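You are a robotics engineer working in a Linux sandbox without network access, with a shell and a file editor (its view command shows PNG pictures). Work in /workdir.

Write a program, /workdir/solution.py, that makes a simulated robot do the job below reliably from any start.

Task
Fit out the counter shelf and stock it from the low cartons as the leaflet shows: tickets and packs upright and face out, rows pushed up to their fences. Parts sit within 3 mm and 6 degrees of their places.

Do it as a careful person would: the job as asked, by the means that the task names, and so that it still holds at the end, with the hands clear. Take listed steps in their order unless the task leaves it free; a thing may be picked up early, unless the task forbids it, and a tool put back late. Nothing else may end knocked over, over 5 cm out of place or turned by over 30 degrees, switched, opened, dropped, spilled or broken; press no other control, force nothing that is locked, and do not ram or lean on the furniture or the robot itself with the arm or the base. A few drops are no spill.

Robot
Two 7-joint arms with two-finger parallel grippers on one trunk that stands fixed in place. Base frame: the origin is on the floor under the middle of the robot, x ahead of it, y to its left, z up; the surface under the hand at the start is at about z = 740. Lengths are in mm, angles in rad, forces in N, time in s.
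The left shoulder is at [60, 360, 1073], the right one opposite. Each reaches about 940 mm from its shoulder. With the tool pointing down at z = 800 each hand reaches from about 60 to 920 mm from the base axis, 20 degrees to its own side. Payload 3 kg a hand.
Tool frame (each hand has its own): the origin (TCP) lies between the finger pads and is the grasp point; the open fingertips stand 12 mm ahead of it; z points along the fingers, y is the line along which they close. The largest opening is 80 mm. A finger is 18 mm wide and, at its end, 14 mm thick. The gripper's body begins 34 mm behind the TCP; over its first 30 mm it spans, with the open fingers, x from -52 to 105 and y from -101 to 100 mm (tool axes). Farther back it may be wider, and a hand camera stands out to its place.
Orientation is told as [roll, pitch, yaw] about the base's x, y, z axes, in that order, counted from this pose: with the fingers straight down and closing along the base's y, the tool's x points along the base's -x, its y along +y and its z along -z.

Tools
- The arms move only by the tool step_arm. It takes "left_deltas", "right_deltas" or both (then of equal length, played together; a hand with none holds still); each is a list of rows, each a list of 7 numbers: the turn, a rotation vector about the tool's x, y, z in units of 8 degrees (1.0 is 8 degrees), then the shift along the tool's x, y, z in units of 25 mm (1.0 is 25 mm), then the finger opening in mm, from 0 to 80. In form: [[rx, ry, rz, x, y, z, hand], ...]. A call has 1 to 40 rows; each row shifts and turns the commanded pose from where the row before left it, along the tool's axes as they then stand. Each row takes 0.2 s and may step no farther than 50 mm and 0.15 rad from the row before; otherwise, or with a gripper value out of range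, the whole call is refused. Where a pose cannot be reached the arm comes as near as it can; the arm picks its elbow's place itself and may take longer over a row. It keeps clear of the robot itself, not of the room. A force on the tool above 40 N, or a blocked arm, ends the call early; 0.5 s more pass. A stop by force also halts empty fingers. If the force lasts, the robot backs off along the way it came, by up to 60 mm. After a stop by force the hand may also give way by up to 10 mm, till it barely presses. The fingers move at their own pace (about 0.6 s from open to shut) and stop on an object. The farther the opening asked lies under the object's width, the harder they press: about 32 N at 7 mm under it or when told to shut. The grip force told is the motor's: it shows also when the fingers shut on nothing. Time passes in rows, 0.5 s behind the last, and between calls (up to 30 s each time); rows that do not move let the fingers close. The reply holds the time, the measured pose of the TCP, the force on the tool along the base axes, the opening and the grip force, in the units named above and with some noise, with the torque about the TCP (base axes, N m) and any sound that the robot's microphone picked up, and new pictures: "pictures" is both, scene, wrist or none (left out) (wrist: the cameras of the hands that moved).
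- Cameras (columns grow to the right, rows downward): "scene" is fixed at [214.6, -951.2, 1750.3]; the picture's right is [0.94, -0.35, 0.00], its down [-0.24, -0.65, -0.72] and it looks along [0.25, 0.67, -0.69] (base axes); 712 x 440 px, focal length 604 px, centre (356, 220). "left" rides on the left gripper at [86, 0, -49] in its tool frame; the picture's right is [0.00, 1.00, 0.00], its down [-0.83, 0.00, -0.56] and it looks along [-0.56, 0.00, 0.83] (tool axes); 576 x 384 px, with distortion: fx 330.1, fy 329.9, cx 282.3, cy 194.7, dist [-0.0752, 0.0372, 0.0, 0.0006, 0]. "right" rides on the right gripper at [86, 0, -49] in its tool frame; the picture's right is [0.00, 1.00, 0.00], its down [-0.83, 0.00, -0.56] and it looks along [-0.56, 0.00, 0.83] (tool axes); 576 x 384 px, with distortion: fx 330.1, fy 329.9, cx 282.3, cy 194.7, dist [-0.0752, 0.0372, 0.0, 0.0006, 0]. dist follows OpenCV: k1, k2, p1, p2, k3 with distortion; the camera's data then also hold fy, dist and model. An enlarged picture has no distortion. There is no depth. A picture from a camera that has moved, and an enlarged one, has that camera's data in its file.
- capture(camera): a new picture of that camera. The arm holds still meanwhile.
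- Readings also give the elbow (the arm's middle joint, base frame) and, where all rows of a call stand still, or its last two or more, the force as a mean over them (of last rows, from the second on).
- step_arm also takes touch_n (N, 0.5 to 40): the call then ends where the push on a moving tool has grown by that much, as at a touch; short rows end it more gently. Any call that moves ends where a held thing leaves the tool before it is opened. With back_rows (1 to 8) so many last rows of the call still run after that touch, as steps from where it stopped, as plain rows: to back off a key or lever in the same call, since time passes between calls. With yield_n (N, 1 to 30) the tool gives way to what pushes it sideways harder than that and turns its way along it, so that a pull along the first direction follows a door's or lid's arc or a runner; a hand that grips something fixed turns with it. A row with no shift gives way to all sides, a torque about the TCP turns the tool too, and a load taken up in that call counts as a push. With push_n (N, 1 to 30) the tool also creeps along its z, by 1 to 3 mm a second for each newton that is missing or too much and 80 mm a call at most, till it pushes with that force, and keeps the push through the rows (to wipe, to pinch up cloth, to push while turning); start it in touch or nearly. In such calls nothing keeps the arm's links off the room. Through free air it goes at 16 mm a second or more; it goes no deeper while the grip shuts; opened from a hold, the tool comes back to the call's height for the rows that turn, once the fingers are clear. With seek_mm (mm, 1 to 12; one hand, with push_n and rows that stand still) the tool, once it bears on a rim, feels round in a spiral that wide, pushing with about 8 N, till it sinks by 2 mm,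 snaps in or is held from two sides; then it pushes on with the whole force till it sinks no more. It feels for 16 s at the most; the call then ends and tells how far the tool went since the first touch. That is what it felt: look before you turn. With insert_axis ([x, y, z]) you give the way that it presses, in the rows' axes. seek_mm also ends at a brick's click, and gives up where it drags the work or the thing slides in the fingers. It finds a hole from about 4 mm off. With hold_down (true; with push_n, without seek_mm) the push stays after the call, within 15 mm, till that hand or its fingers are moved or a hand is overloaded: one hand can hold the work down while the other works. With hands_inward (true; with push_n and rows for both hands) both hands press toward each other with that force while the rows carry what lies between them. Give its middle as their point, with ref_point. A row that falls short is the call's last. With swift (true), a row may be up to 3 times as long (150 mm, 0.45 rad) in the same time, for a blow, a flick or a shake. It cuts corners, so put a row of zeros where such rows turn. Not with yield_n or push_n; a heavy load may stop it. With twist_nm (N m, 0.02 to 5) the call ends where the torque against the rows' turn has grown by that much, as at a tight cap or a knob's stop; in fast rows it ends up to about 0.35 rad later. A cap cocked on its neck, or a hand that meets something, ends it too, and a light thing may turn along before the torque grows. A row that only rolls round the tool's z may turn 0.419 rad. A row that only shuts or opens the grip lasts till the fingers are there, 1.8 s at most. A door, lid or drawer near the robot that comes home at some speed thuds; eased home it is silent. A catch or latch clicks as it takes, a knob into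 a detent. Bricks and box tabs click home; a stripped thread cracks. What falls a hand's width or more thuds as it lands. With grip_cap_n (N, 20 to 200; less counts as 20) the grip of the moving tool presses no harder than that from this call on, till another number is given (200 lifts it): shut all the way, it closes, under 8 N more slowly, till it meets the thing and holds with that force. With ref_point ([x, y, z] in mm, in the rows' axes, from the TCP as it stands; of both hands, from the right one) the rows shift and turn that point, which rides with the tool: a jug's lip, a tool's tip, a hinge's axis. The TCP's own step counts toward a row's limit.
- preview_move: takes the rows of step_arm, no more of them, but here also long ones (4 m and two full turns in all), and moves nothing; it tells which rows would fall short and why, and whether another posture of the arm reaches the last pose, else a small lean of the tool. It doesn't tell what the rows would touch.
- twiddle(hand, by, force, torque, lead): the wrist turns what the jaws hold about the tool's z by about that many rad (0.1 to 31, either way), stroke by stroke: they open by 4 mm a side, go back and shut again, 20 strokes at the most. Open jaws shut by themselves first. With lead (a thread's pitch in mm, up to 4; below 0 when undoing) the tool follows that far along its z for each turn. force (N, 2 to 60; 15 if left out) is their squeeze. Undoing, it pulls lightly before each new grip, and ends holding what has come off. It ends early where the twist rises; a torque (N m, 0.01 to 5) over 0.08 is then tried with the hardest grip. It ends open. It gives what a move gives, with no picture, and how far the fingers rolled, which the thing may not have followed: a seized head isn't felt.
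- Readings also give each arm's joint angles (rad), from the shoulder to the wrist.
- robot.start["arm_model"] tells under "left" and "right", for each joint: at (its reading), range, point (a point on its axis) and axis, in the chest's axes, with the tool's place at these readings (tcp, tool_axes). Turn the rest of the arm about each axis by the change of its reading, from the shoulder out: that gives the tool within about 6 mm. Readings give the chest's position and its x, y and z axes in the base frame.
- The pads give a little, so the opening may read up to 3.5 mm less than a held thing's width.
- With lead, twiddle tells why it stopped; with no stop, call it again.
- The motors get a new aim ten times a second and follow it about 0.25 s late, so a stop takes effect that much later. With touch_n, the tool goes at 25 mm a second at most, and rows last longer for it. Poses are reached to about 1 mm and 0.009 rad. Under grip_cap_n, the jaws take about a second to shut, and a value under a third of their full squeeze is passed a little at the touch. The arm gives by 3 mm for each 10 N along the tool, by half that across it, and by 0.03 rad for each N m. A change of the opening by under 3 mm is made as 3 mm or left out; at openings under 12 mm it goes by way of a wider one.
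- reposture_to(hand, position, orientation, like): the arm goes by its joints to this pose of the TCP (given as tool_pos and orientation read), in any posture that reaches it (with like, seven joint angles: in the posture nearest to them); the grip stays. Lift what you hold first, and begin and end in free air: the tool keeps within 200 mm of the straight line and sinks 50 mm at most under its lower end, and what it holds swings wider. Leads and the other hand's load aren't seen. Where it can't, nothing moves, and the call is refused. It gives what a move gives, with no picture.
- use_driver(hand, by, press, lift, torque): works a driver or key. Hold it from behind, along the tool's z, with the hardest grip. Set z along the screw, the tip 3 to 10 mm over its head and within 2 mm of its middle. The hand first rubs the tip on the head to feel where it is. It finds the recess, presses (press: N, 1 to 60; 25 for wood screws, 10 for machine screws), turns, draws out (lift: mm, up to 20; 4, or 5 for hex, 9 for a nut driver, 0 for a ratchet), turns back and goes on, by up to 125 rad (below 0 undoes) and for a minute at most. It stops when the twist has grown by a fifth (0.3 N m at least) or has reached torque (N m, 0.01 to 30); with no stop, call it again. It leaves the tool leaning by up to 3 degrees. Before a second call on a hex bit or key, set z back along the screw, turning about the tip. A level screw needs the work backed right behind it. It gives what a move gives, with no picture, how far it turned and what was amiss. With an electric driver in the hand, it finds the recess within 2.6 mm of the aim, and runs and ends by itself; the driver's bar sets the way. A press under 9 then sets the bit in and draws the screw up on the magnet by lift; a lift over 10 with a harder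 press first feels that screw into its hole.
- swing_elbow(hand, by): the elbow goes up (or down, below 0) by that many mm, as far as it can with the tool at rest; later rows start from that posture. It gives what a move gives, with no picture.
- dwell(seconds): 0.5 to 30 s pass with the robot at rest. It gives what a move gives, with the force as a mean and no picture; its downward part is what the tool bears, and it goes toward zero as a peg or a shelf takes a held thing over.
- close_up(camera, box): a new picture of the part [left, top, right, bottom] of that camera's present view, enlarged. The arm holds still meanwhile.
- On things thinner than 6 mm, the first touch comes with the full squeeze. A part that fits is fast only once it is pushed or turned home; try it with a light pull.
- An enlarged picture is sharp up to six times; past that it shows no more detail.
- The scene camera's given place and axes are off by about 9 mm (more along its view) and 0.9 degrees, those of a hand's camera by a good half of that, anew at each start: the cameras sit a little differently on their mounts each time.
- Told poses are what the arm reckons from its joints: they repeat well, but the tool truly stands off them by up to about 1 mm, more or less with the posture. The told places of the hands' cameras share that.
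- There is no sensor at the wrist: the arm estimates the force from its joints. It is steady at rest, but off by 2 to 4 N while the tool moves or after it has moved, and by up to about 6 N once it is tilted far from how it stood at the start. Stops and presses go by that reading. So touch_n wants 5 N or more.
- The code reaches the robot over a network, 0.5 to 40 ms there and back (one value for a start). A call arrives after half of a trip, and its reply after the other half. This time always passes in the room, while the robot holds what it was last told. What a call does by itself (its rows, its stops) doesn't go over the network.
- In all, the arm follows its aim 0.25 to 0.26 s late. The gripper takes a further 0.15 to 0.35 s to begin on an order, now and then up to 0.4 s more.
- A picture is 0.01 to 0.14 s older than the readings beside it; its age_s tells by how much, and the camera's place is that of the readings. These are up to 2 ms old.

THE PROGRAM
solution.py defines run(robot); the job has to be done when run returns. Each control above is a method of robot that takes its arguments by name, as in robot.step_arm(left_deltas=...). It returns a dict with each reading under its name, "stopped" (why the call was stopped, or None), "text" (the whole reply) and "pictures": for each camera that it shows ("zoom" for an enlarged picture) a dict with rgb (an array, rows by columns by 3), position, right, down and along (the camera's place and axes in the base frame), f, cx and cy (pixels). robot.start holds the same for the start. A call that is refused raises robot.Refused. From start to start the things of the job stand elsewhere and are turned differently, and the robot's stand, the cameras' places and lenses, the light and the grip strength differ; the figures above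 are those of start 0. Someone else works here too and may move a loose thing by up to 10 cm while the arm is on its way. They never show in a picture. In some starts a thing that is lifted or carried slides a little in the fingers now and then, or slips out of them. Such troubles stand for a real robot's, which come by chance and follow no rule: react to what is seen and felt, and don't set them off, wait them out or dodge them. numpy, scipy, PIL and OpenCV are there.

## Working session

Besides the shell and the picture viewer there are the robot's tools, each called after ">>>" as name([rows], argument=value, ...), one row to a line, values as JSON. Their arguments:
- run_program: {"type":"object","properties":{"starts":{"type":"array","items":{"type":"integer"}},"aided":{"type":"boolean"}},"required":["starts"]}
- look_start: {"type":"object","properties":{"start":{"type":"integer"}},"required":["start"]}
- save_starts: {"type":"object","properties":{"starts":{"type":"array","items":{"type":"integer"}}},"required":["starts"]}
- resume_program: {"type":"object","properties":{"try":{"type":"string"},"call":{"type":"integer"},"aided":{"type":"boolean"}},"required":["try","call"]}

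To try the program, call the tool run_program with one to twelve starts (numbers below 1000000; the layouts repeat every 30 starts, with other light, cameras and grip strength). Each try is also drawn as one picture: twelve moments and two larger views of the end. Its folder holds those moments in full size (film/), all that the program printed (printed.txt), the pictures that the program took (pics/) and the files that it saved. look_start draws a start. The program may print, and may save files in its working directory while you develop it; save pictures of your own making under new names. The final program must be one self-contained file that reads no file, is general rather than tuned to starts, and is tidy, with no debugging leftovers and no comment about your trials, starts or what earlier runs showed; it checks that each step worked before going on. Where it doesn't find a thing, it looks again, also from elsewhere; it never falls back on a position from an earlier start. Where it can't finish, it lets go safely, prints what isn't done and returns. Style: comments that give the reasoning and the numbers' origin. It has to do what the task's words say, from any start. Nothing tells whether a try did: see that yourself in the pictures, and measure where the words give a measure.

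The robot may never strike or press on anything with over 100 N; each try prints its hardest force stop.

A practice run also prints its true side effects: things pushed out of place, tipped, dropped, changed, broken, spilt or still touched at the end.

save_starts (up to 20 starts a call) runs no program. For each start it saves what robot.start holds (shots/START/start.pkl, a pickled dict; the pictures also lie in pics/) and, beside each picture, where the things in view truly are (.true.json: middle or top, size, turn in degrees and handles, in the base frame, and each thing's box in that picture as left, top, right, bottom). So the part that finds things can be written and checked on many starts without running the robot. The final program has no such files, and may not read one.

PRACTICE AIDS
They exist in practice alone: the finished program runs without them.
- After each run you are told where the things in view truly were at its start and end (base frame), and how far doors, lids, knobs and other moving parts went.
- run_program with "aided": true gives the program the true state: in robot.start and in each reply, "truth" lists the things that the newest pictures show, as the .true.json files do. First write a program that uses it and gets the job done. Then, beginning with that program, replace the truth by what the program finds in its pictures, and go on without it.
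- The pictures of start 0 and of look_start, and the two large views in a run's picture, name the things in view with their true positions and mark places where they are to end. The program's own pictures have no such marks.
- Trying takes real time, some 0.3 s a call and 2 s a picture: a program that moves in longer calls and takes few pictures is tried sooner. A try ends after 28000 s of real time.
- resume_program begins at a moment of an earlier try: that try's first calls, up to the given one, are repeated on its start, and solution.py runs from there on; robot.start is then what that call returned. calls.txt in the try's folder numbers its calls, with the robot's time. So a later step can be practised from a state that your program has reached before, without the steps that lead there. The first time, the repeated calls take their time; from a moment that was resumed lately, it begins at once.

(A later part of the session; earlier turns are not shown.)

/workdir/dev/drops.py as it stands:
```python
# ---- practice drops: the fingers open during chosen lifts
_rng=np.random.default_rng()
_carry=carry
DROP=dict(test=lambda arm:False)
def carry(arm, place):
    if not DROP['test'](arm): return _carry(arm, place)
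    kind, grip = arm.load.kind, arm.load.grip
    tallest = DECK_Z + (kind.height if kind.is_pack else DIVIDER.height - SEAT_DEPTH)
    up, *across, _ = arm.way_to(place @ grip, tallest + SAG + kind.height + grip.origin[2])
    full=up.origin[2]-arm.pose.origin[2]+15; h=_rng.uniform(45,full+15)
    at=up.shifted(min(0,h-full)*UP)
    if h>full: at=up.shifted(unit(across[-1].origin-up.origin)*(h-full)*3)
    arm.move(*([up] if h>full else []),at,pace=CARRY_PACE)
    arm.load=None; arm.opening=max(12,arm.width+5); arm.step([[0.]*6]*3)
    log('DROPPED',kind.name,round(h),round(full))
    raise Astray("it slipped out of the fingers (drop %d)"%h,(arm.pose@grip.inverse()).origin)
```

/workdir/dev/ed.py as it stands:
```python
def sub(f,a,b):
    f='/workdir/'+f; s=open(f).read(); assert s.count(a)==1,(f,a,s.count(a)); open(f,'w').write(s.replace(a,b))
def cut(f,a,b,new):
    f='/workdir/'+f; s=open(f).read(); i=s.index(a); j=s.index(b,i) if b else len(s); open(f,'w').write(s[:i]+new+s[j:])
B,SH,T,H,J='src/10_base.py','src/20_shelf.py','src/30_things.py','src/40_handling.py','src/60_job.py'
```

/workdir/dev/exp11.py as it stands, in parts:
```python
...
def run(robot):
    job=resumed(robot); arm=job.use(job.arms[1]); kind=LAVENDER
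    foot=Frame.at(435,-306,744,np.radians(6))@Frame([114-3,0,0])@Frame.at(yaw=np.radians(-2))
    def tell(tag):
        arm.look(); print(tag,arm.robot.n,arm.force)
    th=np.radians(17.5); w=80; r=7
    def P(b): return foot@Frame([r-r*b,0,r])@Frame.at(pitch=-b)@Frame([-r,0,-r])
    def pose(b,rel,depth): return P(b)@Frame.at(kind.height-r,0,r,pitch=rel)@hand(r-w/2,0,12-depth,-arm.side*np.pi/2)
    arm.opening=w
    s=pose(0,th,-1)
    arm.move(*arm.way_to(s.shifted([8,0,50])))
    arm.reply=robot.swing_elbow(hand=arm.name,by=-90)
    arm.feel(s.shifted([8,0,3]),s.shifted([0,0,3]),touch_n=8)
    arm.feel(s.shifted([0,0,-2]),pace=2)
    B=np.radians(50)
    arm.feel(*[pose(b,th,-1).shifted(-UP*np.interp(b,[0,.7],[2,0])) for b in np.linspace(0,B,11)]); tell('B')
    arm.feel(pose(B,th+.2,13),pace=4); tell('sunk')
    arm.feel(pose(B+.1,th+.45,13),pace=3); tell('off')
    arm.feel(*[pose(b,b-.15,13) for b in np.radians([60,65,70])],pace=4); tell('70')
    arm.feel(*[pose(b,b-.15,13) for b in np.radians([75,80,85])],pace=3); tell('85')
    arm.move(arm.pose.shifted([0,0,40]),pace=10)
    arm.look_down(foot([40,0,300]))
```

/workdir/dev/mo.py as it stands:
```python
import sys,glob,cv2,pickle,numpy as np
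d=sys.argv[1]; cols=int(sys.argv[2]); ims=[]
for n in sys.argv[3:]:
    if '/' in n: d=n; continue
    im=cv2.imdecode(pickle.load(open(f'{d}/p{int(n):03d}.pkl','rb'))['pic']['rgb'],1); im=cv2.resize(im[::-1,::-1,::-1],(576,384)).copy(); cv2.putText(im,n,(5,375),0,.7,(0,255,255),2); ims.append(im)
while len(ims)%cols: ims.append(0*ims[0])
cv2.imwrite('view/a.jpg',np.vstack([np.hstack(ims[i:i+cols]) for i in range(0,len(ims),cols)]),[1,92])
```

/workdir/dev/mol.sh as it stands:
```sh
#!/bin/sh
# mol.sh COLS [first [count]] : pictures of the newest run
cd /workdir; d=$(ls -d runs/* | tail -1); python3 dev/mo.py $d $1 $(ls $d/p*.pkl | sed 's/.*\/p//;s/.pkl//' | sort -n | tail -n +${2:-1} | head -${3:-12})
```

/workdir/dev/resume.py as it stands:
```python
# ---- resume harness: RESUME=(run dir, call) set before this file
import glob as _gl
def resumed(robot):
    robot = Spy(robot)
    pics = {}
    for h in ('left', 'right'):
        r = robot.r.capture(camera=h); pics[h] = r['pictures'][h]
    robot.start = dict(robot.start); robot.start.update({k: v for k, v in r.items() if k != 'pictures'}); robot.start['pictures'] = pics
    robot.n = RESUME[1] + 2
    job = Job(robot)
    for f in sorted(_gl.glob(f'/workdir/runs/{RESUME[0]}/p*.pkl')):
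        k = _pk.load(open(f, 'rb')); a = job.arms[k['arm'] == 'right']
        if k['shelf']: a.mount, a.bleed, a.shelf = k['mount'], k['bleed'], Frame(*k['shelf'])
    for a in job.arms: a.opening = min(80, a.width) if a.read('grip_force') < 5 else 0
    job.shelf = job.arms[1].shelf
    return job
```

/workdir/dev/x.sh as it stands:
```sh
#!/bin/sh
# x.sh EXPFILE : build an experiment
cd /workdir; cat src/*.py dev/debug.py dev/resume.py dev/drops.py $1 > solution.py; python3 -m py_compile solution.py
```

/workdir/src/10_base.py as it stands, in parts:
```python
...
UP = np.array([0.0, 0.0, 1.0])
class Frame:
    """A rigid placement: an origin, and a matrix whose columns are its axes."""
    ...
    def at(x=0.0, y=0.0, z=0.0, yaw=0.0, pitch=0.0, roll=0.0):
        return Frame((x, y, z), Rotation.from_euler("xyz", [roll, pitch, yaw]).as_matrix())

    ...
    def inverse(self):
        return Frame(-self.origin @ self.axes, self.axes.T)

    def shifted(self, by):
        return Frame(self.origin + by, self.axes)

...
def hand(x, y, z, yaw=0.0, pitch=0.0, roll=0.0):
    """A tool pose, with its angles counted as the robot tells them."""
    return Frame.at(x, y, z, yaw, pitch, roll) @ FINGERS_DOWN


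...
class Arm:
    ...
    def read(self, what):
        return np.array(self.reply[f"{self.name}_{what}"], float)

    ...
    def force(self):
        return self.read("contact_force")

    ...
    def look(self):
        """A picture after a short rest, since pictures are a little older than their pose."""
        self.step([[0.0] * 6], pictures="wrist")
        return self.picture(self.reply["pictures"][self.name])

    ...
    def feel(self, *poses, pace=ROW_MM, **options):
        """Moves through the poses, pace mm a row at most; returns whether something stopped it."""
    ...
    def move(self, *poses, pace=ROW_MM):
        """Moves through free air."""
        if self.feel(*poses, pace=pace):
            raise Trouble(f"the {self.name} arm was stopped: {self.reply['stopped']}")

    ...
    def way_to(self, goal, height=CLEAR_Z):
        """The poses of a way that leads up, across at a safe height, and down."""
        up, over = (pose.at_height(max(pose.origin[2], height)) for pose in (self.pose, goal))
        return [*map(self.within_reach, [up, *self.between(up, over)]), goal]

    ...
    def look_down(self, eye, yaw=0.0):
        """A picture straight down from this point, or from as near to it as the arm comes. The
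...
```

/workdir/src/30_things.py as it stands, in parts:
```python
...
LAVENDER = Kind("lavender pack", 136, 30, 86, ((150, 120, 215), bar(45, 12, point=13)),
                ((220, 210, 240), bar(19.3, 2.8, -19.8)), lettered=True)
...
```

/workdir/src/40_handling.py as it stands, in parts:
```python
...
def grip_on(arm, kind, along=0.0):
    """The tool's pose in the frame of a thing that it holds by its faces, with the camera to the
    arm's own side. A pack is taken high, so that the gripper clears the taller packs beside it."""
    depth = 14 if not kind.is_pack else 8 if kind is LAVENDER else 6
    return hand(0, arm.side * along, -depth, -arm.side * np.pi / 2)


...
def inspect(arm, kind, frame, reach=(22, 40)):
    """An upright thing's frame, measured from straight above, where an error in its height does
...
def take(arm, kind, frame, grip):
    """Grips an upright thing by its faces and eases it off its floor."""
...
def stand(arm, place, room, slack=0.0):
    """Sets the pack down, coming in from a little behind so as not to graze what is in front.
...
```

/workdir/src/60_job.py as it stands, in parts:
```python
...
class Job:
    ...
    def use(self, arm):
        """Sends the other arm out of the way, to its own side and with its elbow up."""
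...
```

>>> resume_program(try="024_start69", call=524, aided=true)

```text
start 69: the program ran to its end; ended at 1086 s after 21 calls; force stops 0; side effects: none; picture: runs/034_start69/film.png
truly, at the start (base frame, mm): lane divider middle [463.0, 157.0, 774.0], turned -90.0 degrees; lane divider middle [462.0, -43.0, 774.0], turned -90.0 degrees; lane divider middle [494.0, 156.0, 774.0], turned -90.0 degrees; lane divider middle [493.0, -44.0, 774.0], turned -90.0 degrees; long front fence middle [432.0, 206.0, 767.0], turned -90.0 degrees; blue price ticket middle [400.0, -68.0, 771.0], turned -90.0 degrees; short front fence middle [432.0, 57.0, 767.0], turned -90.0 degrees; yellow price ticket middle [401.0, 182.0, 771.0], turned -90.0 degrees; long front fence middle [431.0, -92.0, 767.0], turned -90.0 degrees; purple price ticket middle [401.0, 57.0, 771.0], turned -90.0 degrees; lavender wipes pack middle [442.0, 386.0, 787.0], turned -87.0 degrees; pocket wipes pack middle [505.0, 388.0, 777.0], turned -90.0 degrees; travel wipes pack middle [568.0, 390.0, 776.0], turned -87.0 degrees; lavender wipes pack middle [631.0, 392.0, 787.0], turned 91.0 degrees; pocket wipes pack middle [694.0, 394.0, 777.0], turned -86.0 degrees; travel wipes pack middle [468.0, -303.0, 776.0], turned -82.0 degrees
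truly, at the end (base frame, mm): lane divider middle [643.0, 106.0, 784.0], turned 0.0 degrees; lane divider middle [643.0, -6.0, 784.0], turned 180.0 degrees; lane divider middle [642.0, 254.0, 784.0], turned 0.0 degrees; lane divider middle [642.0, -153.0, 784.0], turned -180.0 degrees; long front fence middle [565.0, 180.0, 778.0], turned -90.0 degrees; blue price ticket middle [539.0, 180.0, 782.0], turned -90.0 degrees; short front fence middle [564.0, 50.0, 777.0], turned -90.0 degrees; yellow price ticket middle [540.0, 50.0, 782.0], turned -90.0 degrees; long front fence middle [564.0, -80.0, 777.0], turned -90.0 degrees; purple price ticket middle [540.0, -80.0, 781.0], turned -90.0 degrees; lavender wipes pack middle [612.0, -79.0, 811.0], turned -90.0 degrees; pocket wipes pack middle [617.0, 51.0, 801.0], turned -90.0 degrees; travel wipes pack middle [658.0, 179.0, 800.0], turned -90.0 degrees; lavender wipes pack middle [582.0, -79.0, 811.0], turned -90.0 degrees; pocket wipes pack middle [652.0, 50.0, 801.0], turned -90.0 degrees; travel wipes pack middle [621.0, 180.0, 800.0], turned -90.0 degrees
B 533 [-2.   0.   7.5]
sunk 535 [ 2.2 -0.5 13.8]
off 537 [-1.4  0.   0.1]
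70 539 [ 1.6 -0.2 -0.8]
85 541 [ 1.6 -0.5 -0.2]
```

```bash
cd /workdir && dev/mol.sh 3
```

```text
(no output)
```

View /workdir/view/a.jpg

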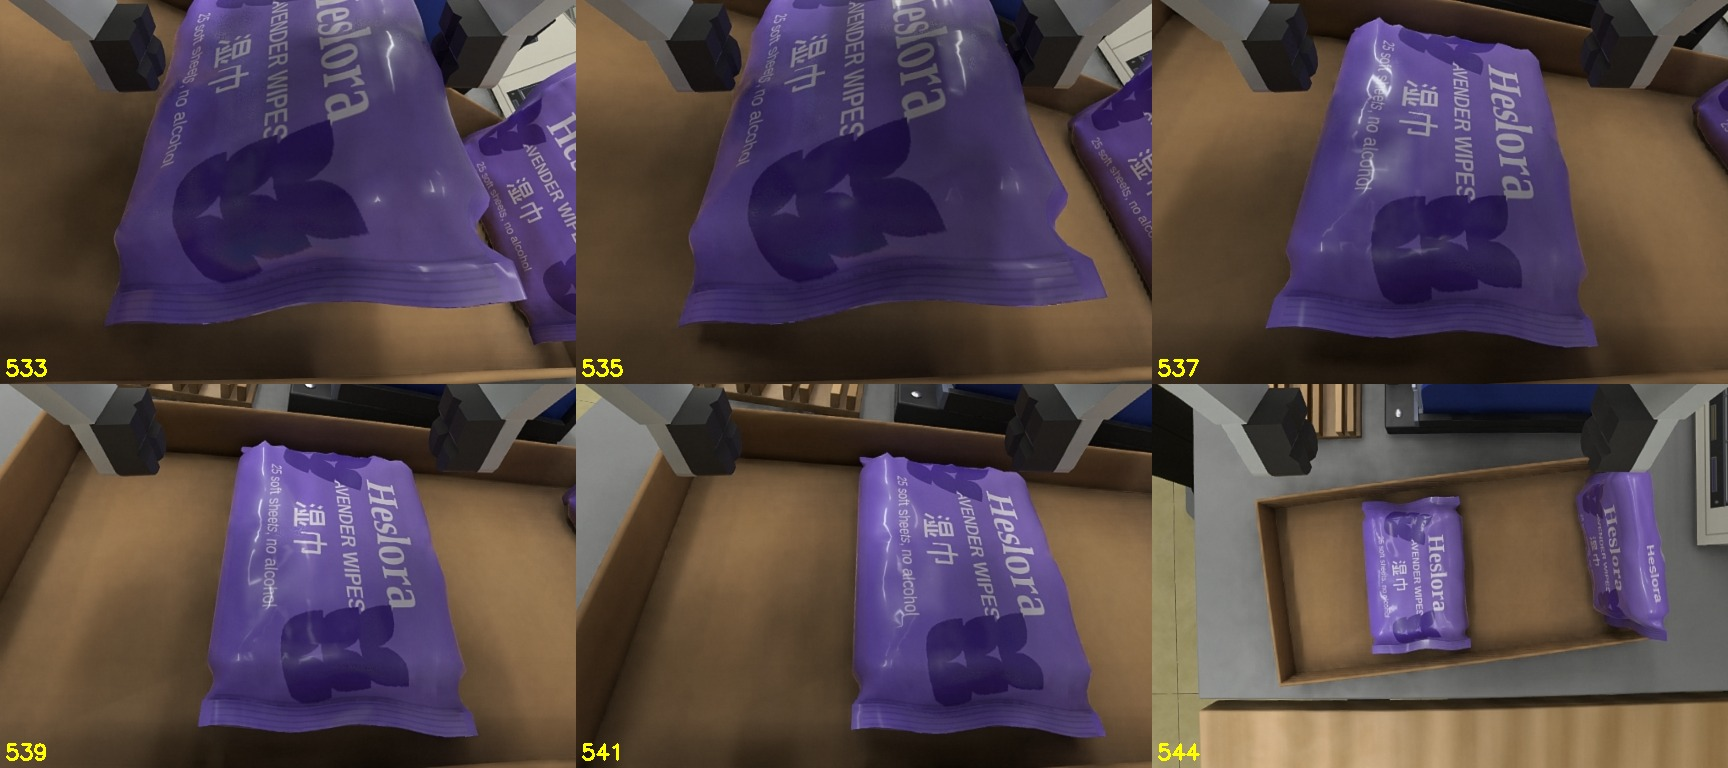

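```bash
cd /workdir && python3 - <<'E'
exec(open('dev/ed.py').read())
cut('dev/exp11.py',"    arm.feel(s.shifted([8,0,3])","    arm.move(arm.pose.shifted([0,0,40])",'''    arm.feel(s.shifted([8,0,3]),s.shifted([-1,0,3]),touch_n=8)
    arm.feel(s.shifted([0.5,0,2]),s.shifted([0.5,0,-2]),pace=2); tell('press')
    def pose1(b,rel,w,d): return P(b)@Frame.at(d,0,kind.thickness,pitch=rel)@hand(w/2,0,12,-arm.side*np.pi/2)
    T=0.22
    arm.feel(*[pose1(b,th+b,80,10).shifted(-1.5*UP) for b in np.linspace(0,T,5)]); tell('tip')
    arm.opening=75
    arm.feel(*[pose1(T,th+T,75,13).shifted(-1.5*UP)]*3); tell('closed')
    B=np.radians(66)
    arm.feel(*[pose1(b,th+T,75,13).shifted(-UP*np.interp(b,[0,.7],[2,0])) for b in np.linspace(T,B,11)]); tell('B')
    c=[kind.height-r,0,r]; e=pose1(B,th+T,75,13)
    arm.feel(*[Frame(P(b)(c))@Frame.at(pitch=b-B)@Frame(-P(B)(c))@e for b in np.radians([69,72,75,78,81,84])],pace=4); tell('84')
''')
E
dev/x.sh dev/exp11.py
```

```text
(no output)
```

>>> resume_program(try="024_start69", call=524, aided=true)

```text
start 69: the program ran to its end; ended at 1084 s after 20 calls; force stops 2, the hardest at 66 N; side effects: none; picture: runs/035_start69/film.png
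truly, at the start (base frame, mm): lane divider middle [463.0, 157.0, 774.0], turned -90.0 degrees; lane divider middle [462.0, -43.0, 774.0], turned -90.0 degrees; lane divider middle [494.0, 156.0, 774.0], turned -90.0 degrees; lane divider middle [493.0, -44.0, 774.0], turned -90.0 degrees; long front fence middle [432.0, 206.0, 767.0], turned -90.0 degrees; blue price ticket middle [400.0, -68.0, 771.0], turned -90.0 degrees; short front fence middle [432.0, 57.0, 767.0], turned -90.0 degrees; yellow price ticket middle [401.0, 182.0, 771.0], turned -90.0 degrees; long front fence middle [431.0, -92.0, 767.0], turned -90.0 degrees; purple price ticket middle [401.0, 57.0, 771.0], turned -90.0 degrees; lavender wipes pack middle [442.0, 386.0, 787.0], turned -87.0 degrees; pocket wipes pack middle [505.0, 388.0, 777.0], turned -90.0 degrees; travel wipes pack middle [568.0, 390.0, 776.0], turned -87.0 degrees; lavender wipes pack middle [631.0, 392.0, 787.0], turned 91.0 degrees; pocket wipes pack middle [694.0, 394.0, 777.0], turned -86.0 degrees; travel wipes pack middle [468.0, -303.0, 776.0], turned -82.0 degrees
truly, at the end (base frame, mm): lane divider middle [643.0, 106.0, 784.0], turned 0.0 degrees; lane divider middle [643.0, -6.0, 784.0], turned 180.0 degrees; lane divider middle [642.0, 254.0, 784.0], turned 0.0 degrees; lane divider middle [642.0, -153.0, 784.0], turned -180.0 degrees; long front fence middle [565.0, 180.0, 778.0], turned -90.0 degrees; blue price ticket middle [539.0, 180.0, 782.0], turned -90.0 degrees; short front fence middle [564.0, 50.0, 777.0], turned -90.0 degrees; yellow price ticket middle [540.0, 50.0, 782.0], turned -90.0 degrees; long front fence middle [564.0, -80.0, 777.0], turned -90.0 degrees; purple price ticket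 middle [540.0, -80.0, 781.0], turned -90.0 degrees; lavender wipes pack middle [612.0, -79.0, 811.0], turned -90.0 degrees; pocket wipes pack middle [617.0, 51.0, 801.0], turned -90.0 degrees; travel wipes pack middle [658.0, 179.0, 800.0], turned -90.0 degrees; lavender wipes pack middle [582.0, -79.0, 811.0], turned -90.0 degrees; pocket wipes pack middle [652.0, 50.0, 801.0], turned -90.0 degrees; travel wipes pack middle [621.0, 180.0, 800.0], turned -90.0 degrees
press 532 [-0.7 -0.6 -1.4]
tip 534 [-0.2  0.5 -1.6]
closed 536 [1.6 1.2 0.2]
B 538 [-4.6 -1.2 19. ]
84 540 [ 1.7  0.1 -0.1]
```

```bash
cd /workdir && dev/mol.sh 3
```

```text
(no output)
```

View /workdir/view/a.jpg

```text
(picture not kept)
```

```bash
cd /workdir; cut -c1-300 runs/035_start69/log.txt; echo; head -6 runs/034_start69/log.txt | cut -c1-300
```

```text
   #527 t1056.8 l n3 [398.9, 619.2, 1049.1] [0.0, -0.004, -0.799] F[0.0, -0.5, -1.4] w80.0/80 g0.0  
   #528 reposture_to [-0.164, -0.38, -0.468, 2.491, -0.195, 1.004, -1.295]
   #529 t1060.1 r n10 [603.7, -290.1, 824.8] [0.305, -0.005, 1.639] F[0.0, 0.0, -0.4] w80.0/80 g0.0  
   #530 t1063.1 r n3 [604.6, -290.4, 819.2] [0.292, -0.003, 1.637] F[-0.6, -1.1, 1.9] w80.0/80 g0.0 {'touch_n': 8} stopped in row 1 (right hand): the force on the tool changed by as much as was asked; the commanded pose now lies on the row's line, as far along as the tool got
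   #531 t1067.4 r n26 [598.1, -292.1, 791.3] [0.23, -0.01, 1.639] F[0.0, -0.2, -1.5] w80.0/80 g0.0  stopped in row 19 (right hand): the force on the tool passed its limit at 40 N (the readings are from after the stop); the commanded pose is now the measured one
   #532 t1068.1 r n1 [597.8, -292.1, 791.5] [0.236, -0.01, 1.639] F[-0.7, -0.6, -1.4] w80.0/80 g0.1 {'pictures': 'wrist'} 
   #533 t1069.0 r n5 [597.4, -289.3, 778.2] [0.281, -0.003, 1.637] F[0.2, 0.3, -1.0] w80.0/80 g0.1  stopped in row 3 (right hand): the force on the tool passed its limit at 66 N (the readings are from after the stop); the commanded pose is now the measured one
   #534 t1069.8 r n1 [597.9, -289.6, 778.8] [0.281, -0.003, 1.637] F[-0.2, 0.5, -1.6] w80.0/80 g0.1 {'pictures': 'wrist'} 
   #535 t1070.9 r n3 [590.2, -291.0, 774.1] [0.313, 0.0, 1.644] F[1.6, 1.3, 0.3] w74.8/75 g0.0  
   #536 t1071.6 r n1 [590.1, -291.1, 774.1] [0.313, 0.0, 1.644] F[1.6, 1.2, 0.2] w74.8/75 g0.1 {'pictures': 'wrist'} 
   #537 t1074.4 r n11 [545.3, -293.0, 802.6] [-0.609, -0.002, 1.644] F[-6.8, -3.8, 19.9] w74.4/75 g0.1  
   #538 t1075.1 r n1 [545.5, -292.9, 802.6] [-0.611, -0.003, 1.644] F[-4.6, -1.2, 19.0] w74.4/75 g0.0 {'pictures': 'wrist'} 
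   #539 t1077.9 r n11 [522.1, -295.9, 806.6] [-0.325, -0.012, 1.633] F[1.6, 0.0, 0.1] w74.8/75 g0.0  
   #540 t1078.6 r n1 [522.4, -295.9, 806.6] [-0.325, -0.014, 1.634] F[1.7, 0.1, -0.1] w74.8/75 g0.0 {'pictures': 'wrist'} 
   #541 t1080.1 r n5 [521.7, -295.9, 846.7] [-0.325, -0.012, 1.634] F[0.9, -0.8, 0.7] w74.8/75 g0.0  
   #542 t1082.8 r n11 [585.7, -252.5, 959.2] [0.0, 0.595, 1.572] F[0.8, -0.8, -1.7] w80.0/80 g0.1  
   #543 t1083.5 r n1 [585.9, -252.0, 959.0] [0.0, 0.593, 1.571] F[1.0, -0.8, -2.0] w80.0/80 g0.1 {'pictures': 'wrist'} 

   #527 t1056.8 l n3 [398.7, 619.6, 1048.7] [0.0, -0.004, -0.797] F[0.2, -0.1, -1.0] w80.0/80 g0.0  
   #528 reposture_to [-0.166, -0.38, -0.469, 2.491, -0.195, 1.002, -1.297]
   #529 t1060.1 r n10 [603.9, -290.3, 823.9] [0.307, -0.007, 1.642] F[0.0, -0.2, -0.4] w80.0/80 g0.0  
   #530 t1063.1 r n3 [604.3, -289.5, 819.5] [0.293, -0.003, 1.641] F[-0.4, -1.2, 0.4] w80.0/80 g0.0 {'touch_n': 8} stopped in row 1 (right hand): the force on the tool changed by as much as was asked; the commanded pose now lies on the row's line, as far along as the tool got
   #531 t1068.6 r n25 [595.4, -290.3, 777.0] [0.276, -0.007, 1.644] F[-4.0, -0.8, 11.2] w80.0/80 g0.0  
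   #532 t1071.3 r n11 [557.1, -293.5, 798.2] [-0.524, 0.011, 1.639] F[-1.6, 1.8, 7.8] w80.0/80 g0.6  
```

```bash
cd /workdir && python3 - <<'E'
exec(open('dev/ed.py').read())
sub('dev/exp11.py',"    arm.opening=w\n","""    arm.opening=30
    def tips(x,z): return foot@hand(x+9,0,z+12)
    arm.move(*arm.way_to(tips(97,60)))
    arm.feel(tips(97,12),tips(61,12),tips(65,14),tips(65,50),touch_n=8)
    foot=foot@Frame([-27,0,0])
    arm.opening=w
""")
E
dev/x.sh dev/exp11.py
```

```text
(no output)
```

>>> resume_program(try="024_start69", call=524, aided=true)

```text
start 69: the program ran to its end; ended at 1096 s after 22 calls; force stops 0; side effects: none; picture: runs/036_start69/film.png
truly, at the start (base frame, mm): lane divider middle [463.0, 157.0, 774.0], turned -90.0 degrees; lane divider middle [462.0, -43.0, 774.0], turned -90.0 degrees; lane divider middle [494.0, 156.0, 774.0], turned -90.0 degrees; lane divider middle [493.0, -44.0, 774.0], turned -90.0 degrees; long front fence middle [432.0, 206.0, 767.0], turned -90.0 degrees; blue price ticket middle [400.0, -68.0, 771.0], turned -90.0 degrees; short front fence middle [432.0, 57.0, 767.0], turned -90.0 degrees; yellow price ticket middle [401.0, 182.0, 771.0], turned -90.0 degrees; long front fence middle [431.0, -92.0, 767.0], turned -90.0 degrees; purple price ticket middle [401.0, 57.0, 771.0], turned -90.0 degrees; lavender wipes pack middle [442.0, 386.0, 787.0], turned -87.0 degrees; pocket wipes pack middle [505.0, 388.0, 777.0], turned -90.0 degrees; travel wipes pack middle [568.0, 390.0, 776.0], turned -87.0 degrees; lavender wipes pack middle [631.0, 392.0, 787.0], turned 91.0 degrees; pocket wipes pack middle [694.0, 394.0, 777.0], turned -86.0 degrees; travel wipes pack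 middle [468.0, -303.0, 776.0], turned -82.0 degrees
truly, at the end (base frame, mm): lane divider middle [643.0, 106.0, 784.0], turned 0.0 degrees; lane divider middle [643.0, -6.0, 784.0], turned 180.0 degrees; lane divider middle [642.0, 254.0, 784.0], turned 0.0 degrees; lane divider middle [642.0, -153.0, 784.0], turned -180.0 degrees; long front fence middle [565.0, 180.0, 778.0], turned -90.0 degrees; blue price ticket middle [539.0, 180.0, 782.0], turned -90.0 degrees; short front fence middle [564.0, 50.0, 777.0], turned -90.0 degrees; yellow price ticket middle [540.0, 50.0, 782.0], turned -90.0 degrees; long front fence middle [564.0, -80.0, 777.0], turned -90.0 degrees; purple price ticket middle [540.0, -80.0, 781.0], turned -90.0 degrees; lavender wipes pack middle [612.0, -79.0, 811.0], turned -90.0 degrees; pocket wipes pack middle [617.0, 51.0, 801.0], turned -90.0 degrees; travel wipes pack middle [658.0, 179.0, 800.0], turned -90.0 degrees; lavender wipes pack middle [582.0, -79.0, 811.0], turned -90.0 degrees; pocket wipes pack middle [652.0, 50.0, 801.0], turned -90.0 degrees; travel wipes pack middle [621.0, 180.0, 800.0], turned -90.0 degrees
press 534 [-0.2 -0.6  4.9]
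tip 536 [3.  0.9 4.5]
closed 538 [2.7 1.4 5.1]
B 540 [ 2.9 -1.5 18.5]
84 542 [ 1.8 -0.2 -0.6]
```

```bash
cd /workdir && dev/mol.sh 3
```

```text
(no output)
```

View /workdir/view/a.jpg

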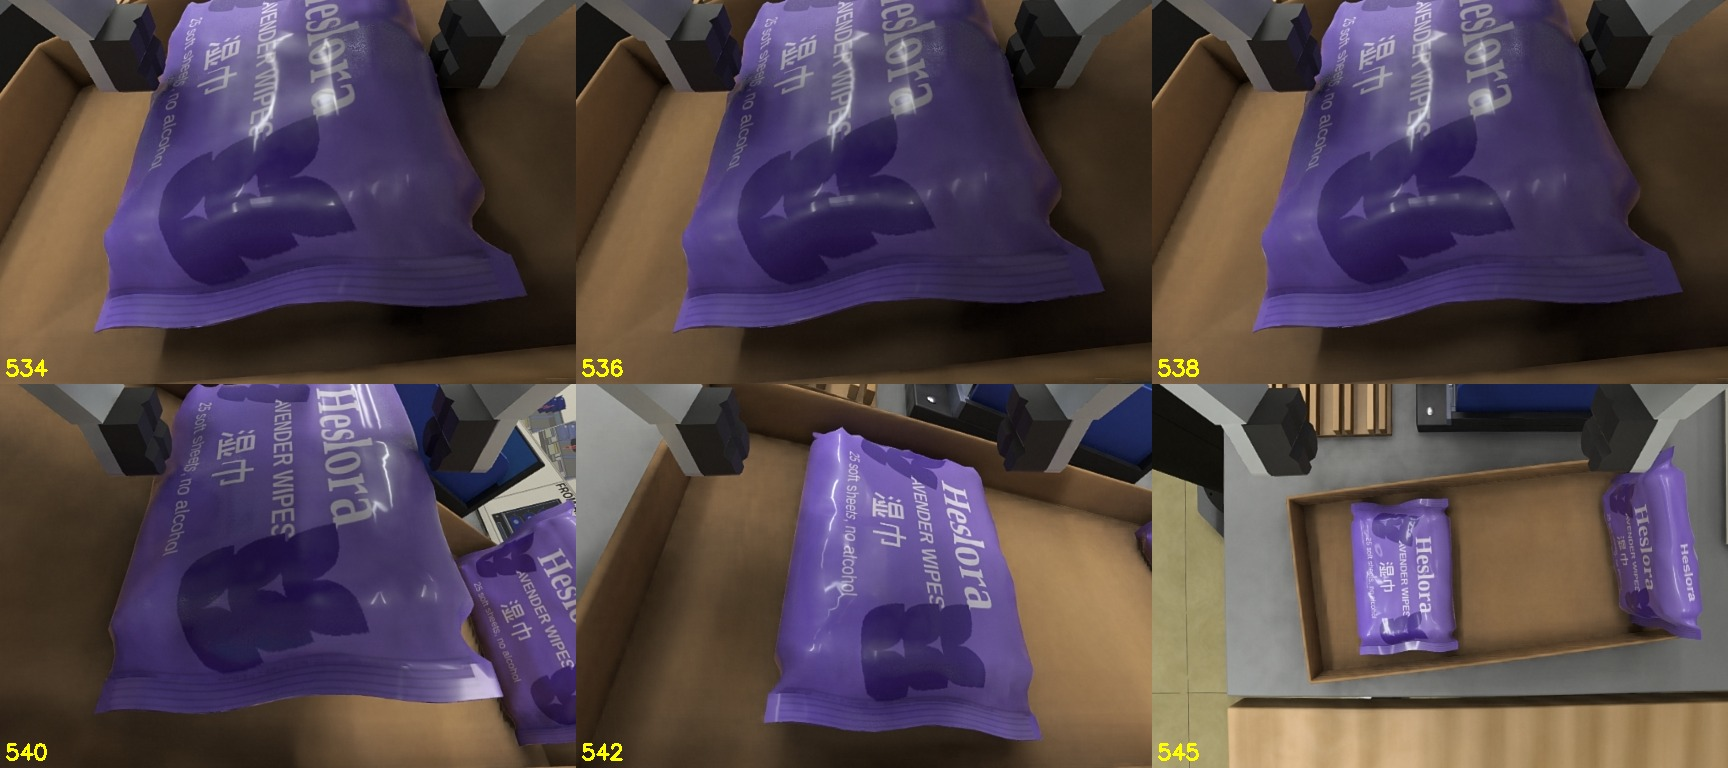

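```bash
cd /workdir && cat > dev/exp11.py <<'E'
RESUME=('024_start69',524)
def run(robot):
    job=resumed(robot); arm=job.use(job.arms[1]); kind=LAVENDER
    f=inspect(arm,kind,Frame.at(716,-277,830,0.1))
    take(arm,kind,f,grip_on(arm,kind)); arm.reply=arm.robot.dwell(seconds=1); print('held',arm.force)
    stand(arm,Frame.at(450,-50,756+86,np.pi/2),0)
    foot=Frame.at(435,-306,744,np.radians(6))@Frame([114-3,0,0])@Frame.at(yaw=np.radians(-2))
    r=7
    def P(b): return foot@Frame([r-r*b,0,r])@Frame.at(pitch=-b)@Frame([-r,0,-r])
    def pose(b,w):
        rel=max(np.arcsin((kind.thickness-6.5)/w),b-0.9)
        return P(b)@Frame.at(kind.height,0,6.5,pitch=rel)@hand(-w/2,0,12,-arm.side*np.pi/2)
    arm.opening=80
    s=pose(0,80)
    arm.move(*arm.way_to(s.shifted([8,0,50])))
    arm.reply=arm.robot.swing_elbow(hand=arm.name,by=-90)
    print(arm.feel(s.shifted([8,0,3]),s.shifted([0,0,3]),touch_n=8))
    arm.feel(s.shifted([0,0,-2]),pace=2)
    last=s
    for b in np.radians(np.arange(0,86,5.)):
        arm.opening=np.interp(b,np.radians([50,75]),[80,60]); new=pose(b,arm.opening)
        off=arm.pose.origin-last.origin
        stop=arm.feel((arm.pose@last.inverse()@new).shifted(UP*np.clip(0.25*(arm.force[2]-10),-1.5,3))); last=new
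        print(round(np.degrees(b)),arm.force,off.round(1),stop or '',end=' | ')
        if round(np.degrees(b)) in (50,65,75,85): arm.look()
    arm.move(arm.pose.shifted([0,0,8]),arm.pose.shifted([-25,0,25]),pace=5); arm.look()
    arm.look_down(foot([40,0,300]))
E
dev/x.sh dev/exp11.py
```

```text
(no output)
```

>>> resume_program(try="024_start69", call=524, aided=true)

```text
start 69: the program ran to its end; ended at 1124 s after 47 calls; force stops 0; side effects: none; picture: runs/037_start69/film.png
truly, at the start (base frame, mm): lane divider middle [463.0, 157.0, 774.0], turned -90.0 degrees; lane divider middle [462.0, -43.0, 774.0], turned -90.0 degrees; lane divider middle [494.0, 156.0, 774.0], turned -90.0 degrees; lane divider middle [493.0, -44.0, 774.0], turned -90.0 degrees; long front fence middle [432.0, 206.0, 767.0], turned -90.0 degrees; blue price ticket middle [400.0, -68.0, 771.0], turned -90.0 degrees; short front fence middle [432.0, 57.0, 767.0], turned -90.0 degrees; yellow price ticket middle [401.0, 182.0, 771.0], turned -90.0 degrees; long front fence middle [431.0, -92.0, 767.0], turned -90.0 degrees; purple price ticket middle [401.0, 57.0, 771.0], turned -90.0 degrees; lavender wipes pack middle [442.0, 386.0, 787.0], turned -87.0 degrees; pocket wipes pack middle [505.0, 388.0, 777.0], turned -90.0 degrees; travel wipes pack middle [568.0, 390.0, 776.0], turned -87.0 degrees; lavender wipes pack middle [631.0, 392.0, 787.0], turned 91.0 degrees; pocket wipes pack middle [694.0, 394.0, 777.0], turned -86.0 degrees; travel wipes pack middle [468.0, -303.0, 776.0], turned -82.0 degrees
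truly, at the end (base frame, mm): lane divider middle [643.0, 106.0, 784.0], turned 0.0 degrees; lane divider middle [643.0, -6.0, 784.0], turned 180.0 degrees; lane divider middle [642.0, 254.0, 784.0], turned 0.0 degrees; lane divider middle [642.0, -153.0, 784.0], turned -180.0 degrees; long front fence middle [565.0, 180.0, 778.0], turned -90.0 degrees; blue price ticket middle [539.0, 180.0, 782.0], turned -90.0 degrees; short front fence middle [564.0, 50.0, 777.0], turned -90.0 degrees; yellow price ticket middle [540.0, 50.0, 782.0], turned -90.0 degrees; long front fence middle [564.0, -80.0, 777.0], turned -90.0 degrees; purple price ticket middle [540.0, -80.0, 781.0], turned -90.0 degrees; lavender wipes pack middle [612.0, -79.0, 811.0], turned -90.0 degrees; pocket wipes pack middle [617.0, 51.0, 801.0], turned -90.0 degrees; travel wipes pack middle [658.0, 179.0, 800.0], turned -90.0 degrees; lavender wipes pack middle [582.0, -79.0, 811.0], turned -90.0 degrees; pocket wipes pack middle [652.0, 50.0, 801.0], turned -90.0 degrees; travel wipes pack middle [621.0, 180.0, 800.0], turned -90.0 degrees
held [-0.5  0.7 -1.3]
False
0 [-0.6  0.9  6.8] [-0.4 -0.2 -0.7]  | 5 [3.3 1.3 4.6] [-0.3 -0.2 -1. ]  | 10 [4.9 1.9 9.7] [-0.1  0.9 -1.2]  | 15 [ 2.8  1.4 13.2] [ 1.   0.8 -1.1]  | 20 [ 0.3  1.3 11.9] [ 0.9  0.7 -0.9]  | 25 [ 0.1  2.2 11.7] [-0.2  0.9 -0.6]  | 30 [-0.1 -2.2 10.4] [-0.4  0.9 -0.3]  | 35 [-1.1  1.5  8.2] [-0.3  0.6 -0.5]  | 40 [-0.9 -0.6  9.2] [-1.3  0.9 -0.7]  | 45 [0.5 1.  9.7] [-1.1  0.9 -1.2]  | 50 [ 0.4  0.6 12.1] [-0.6  0.8 -1.4]  | 55 [-0.4  1.1  7.4] [-0.1  0.8 -1.2]  | 60 [-0.2  0.8  8.1] [-0.3  0.7 -1.8]  | 65 [-0.8  1.1  9. ] [-0.6  0.5 -2.2]  | 70 [ 4.  -1.3 16.7] [-0.2  0.6 -2. ]  | 75 [ 1.1 -1.9 17.4] [ 1.2  0.8 -0.7]  | 80 [ 2.5 -1.9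 11. ] [0.3 1.  0.7]  | 85 [ 2.8 -1.2  8.3] [0.2 0.1 0.5]  |
```

```bash
cd /workdir && n=$(ls $(ls -d runs/* | tail -1)/p*.pkl | wc -l); dev/mol.sh 3 $((n-5))
```

```text
(no output)
```

View /workdir/view/a.jpg

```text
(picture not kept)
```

```bash
cd /workdir && python3 - <<'E'
exec(open('dev/ed.py').read())
sub('dev/exp11.py',"    r=7\n","""    r=7; arm.opening=30
    def tips(x,z): return foot@hand(x-9,0,z+12)
    arm.move(*arm.way_to(tips(-8,60)))
    arm.feel(tips(-8,8),tips(56,8),tips(52,10),tips(52,50),touch_n=8)
    foot=foot@Frame([53,0,0])
""")
E
dev/x.sh dev/exp11.py
```

```text
(no output)
```

>>> resume_program(try="024_start69", call=524, aided=true)

```text
start 69: the program ran to its end; ended at 1137 s after 49 calls; force stops 0; side effects: none; picture: runs/038_start69/film.png
truly, at the start (base frame, mm): lane divider middle [463.0, 157.0, 774.0], turned -90.0 degrees; lane divider middle [462.0, -43.0, 774.0], turned -90.0 degrees; lane divider middle [494.0, 156.0, 774.0], turned -90.0 degrees; lane divider middle [493.0, -44.0, 774.0], turned -90.0 degrees; long front fence middle [432.0, 206.0, 767.0], turned -90.0 degrees; blue price ticket middle [400.0, -68.0, 771.0], turned -90.0 degrees; short front fence middle [432.0, 57.0, 767.0], turned -90.0 degrees; yellow price ticket middle [401.0, 182.0, 771.0], turned -90.0 degrees; long front fence middle [431.0, -92.0, 767.0], turned -90.0 degrees; purple price ticket middle [401.0, 57.0, 771.0], turned -90.0 degrees; lavender wipes pack middle [442.0, 386.0, 787.0], turned -87.0 degrees; pocket wipes pack middle [505.0, 388.0, 777.0], turned -90.0 degrees; travel wipes pack middle [568.0, 390.0, 776.0], turned -87.0 degrees; lavender wipes pack middle [631.0, 392.0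, 787.0], turned 91.0 degrees; pocket wipes pack middle [694.0, 394.0, 777.0], turned -86.0 degrees; travel wipes pack middle [468.0, -303.0, 776.0], turned -82.0 degrees
truly, at the end (base frame, mm): lane divider middle [643.0, 106.0, 784.0], turned 0.0 degrees; lane divider middle [643.0, -6.0, 784.0], turned 180.0 degrees; lane divider middle [642.0, 254.0, 784.0], turned 0.0 degrees; lane divider middle [642.0, -153.0, 784.0], turned -180.0 degrees; long front fence middle [565.0, 180.0, 778.0], turned -90.0 degrees; blue price ticket middle [539.0, 180.0, 782.0], turned -90.0 degrees; short front fence middle [564.0, 50.0, 777.0], turned -90.0 degrees; yellow price ticket middle [540.0, 50.0, 782.0], turned -90.0 degrees; long front fence middle [564.0, -80.0, 777.0], turned -90.0 degrees; purple price ticket middle [540.0, -80.0, 781.0], turned -90.0 degrees; lavender wipes pack middle [612.0, -79.0, 811.0], turned -90.0 degrees; pocket wipes pack middle [617.0, 51.0, 801.0], turned -90.0 degrees; travel wipes pack middle [658.0, 179.0, 800.0], turned -90.0 degrees; lavender wipes pack middle [582.0, -79.0, 811.0], turned -90.0 degrees; pocket wipes pack middle [652.0, 50.0, 801.0], turned -90.0 degrees; travel wipes pack middle [621.0, 180.0, 800.0], turned -90.0 degrees
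held [-0.1  1.  -1.3]
False
0 [-0.1 -2.3  6.6] [-0.3  0.8 -0.5]  | 5 [ 0.7 -2.2  6.8] [-0.3  0.8 -0.6]  | 10 [2.3 0.6 7.8] [ 0.4  1.4 -1.2]  | 15 [ 2.6 -1.7  9.5] [ 1.2  1.  -1.1]  | 20 [ 0.6 -1.2  9.7] [ 0.5  0.9 -0.9]  | 25 [-0.1 -2.5 11. ] [ 0.4  1.  -0.4]  | 30 [-2.8 -0.3 13. ] [ 0.1  1.  -0.4]  | 35 [-4.1  1.9 10.2] [-0.9  1.2 -0.6]  | 40 [-0.7  1.6  8.6] [-0.7  1.1 -0.4]  | 45 [ 0.5 -0.3  9.7] [-0.4  1.1 -1.1]  | 50 [ 2.2  1.1 10.8] [-0.1  1.4 -1.6]  | 55 [0.1 0.5 7.5] [-0.1  1.6 -1.2]  | 60 [ 0.2 -0.2  7.7] [ 0.1  1.1 -1.9]  | 65 [ 0.1 -0.5  9.3] [-0.1  1.  -2. ]  | 70 [ 0.7 -0.9 12. ] [-0.4  1.2 -2.4]  | 75 [-0.6 -0.1 10.7] [-0.   1.  -1.4]  | 80 [ 1.4 -0.1 11.1] [-0.1  1.1 -1.7]  | 85 [ 1.9  0.  12.2] [ 0.7  1.  -1.9]  |
```

```bash
cd /workdir && n=$(ls $(ls -d runs/* | tail -1)/p*.pkl | wc -l); dev/mol.sh 3 $((n-5))
```

```text
(no output)
```

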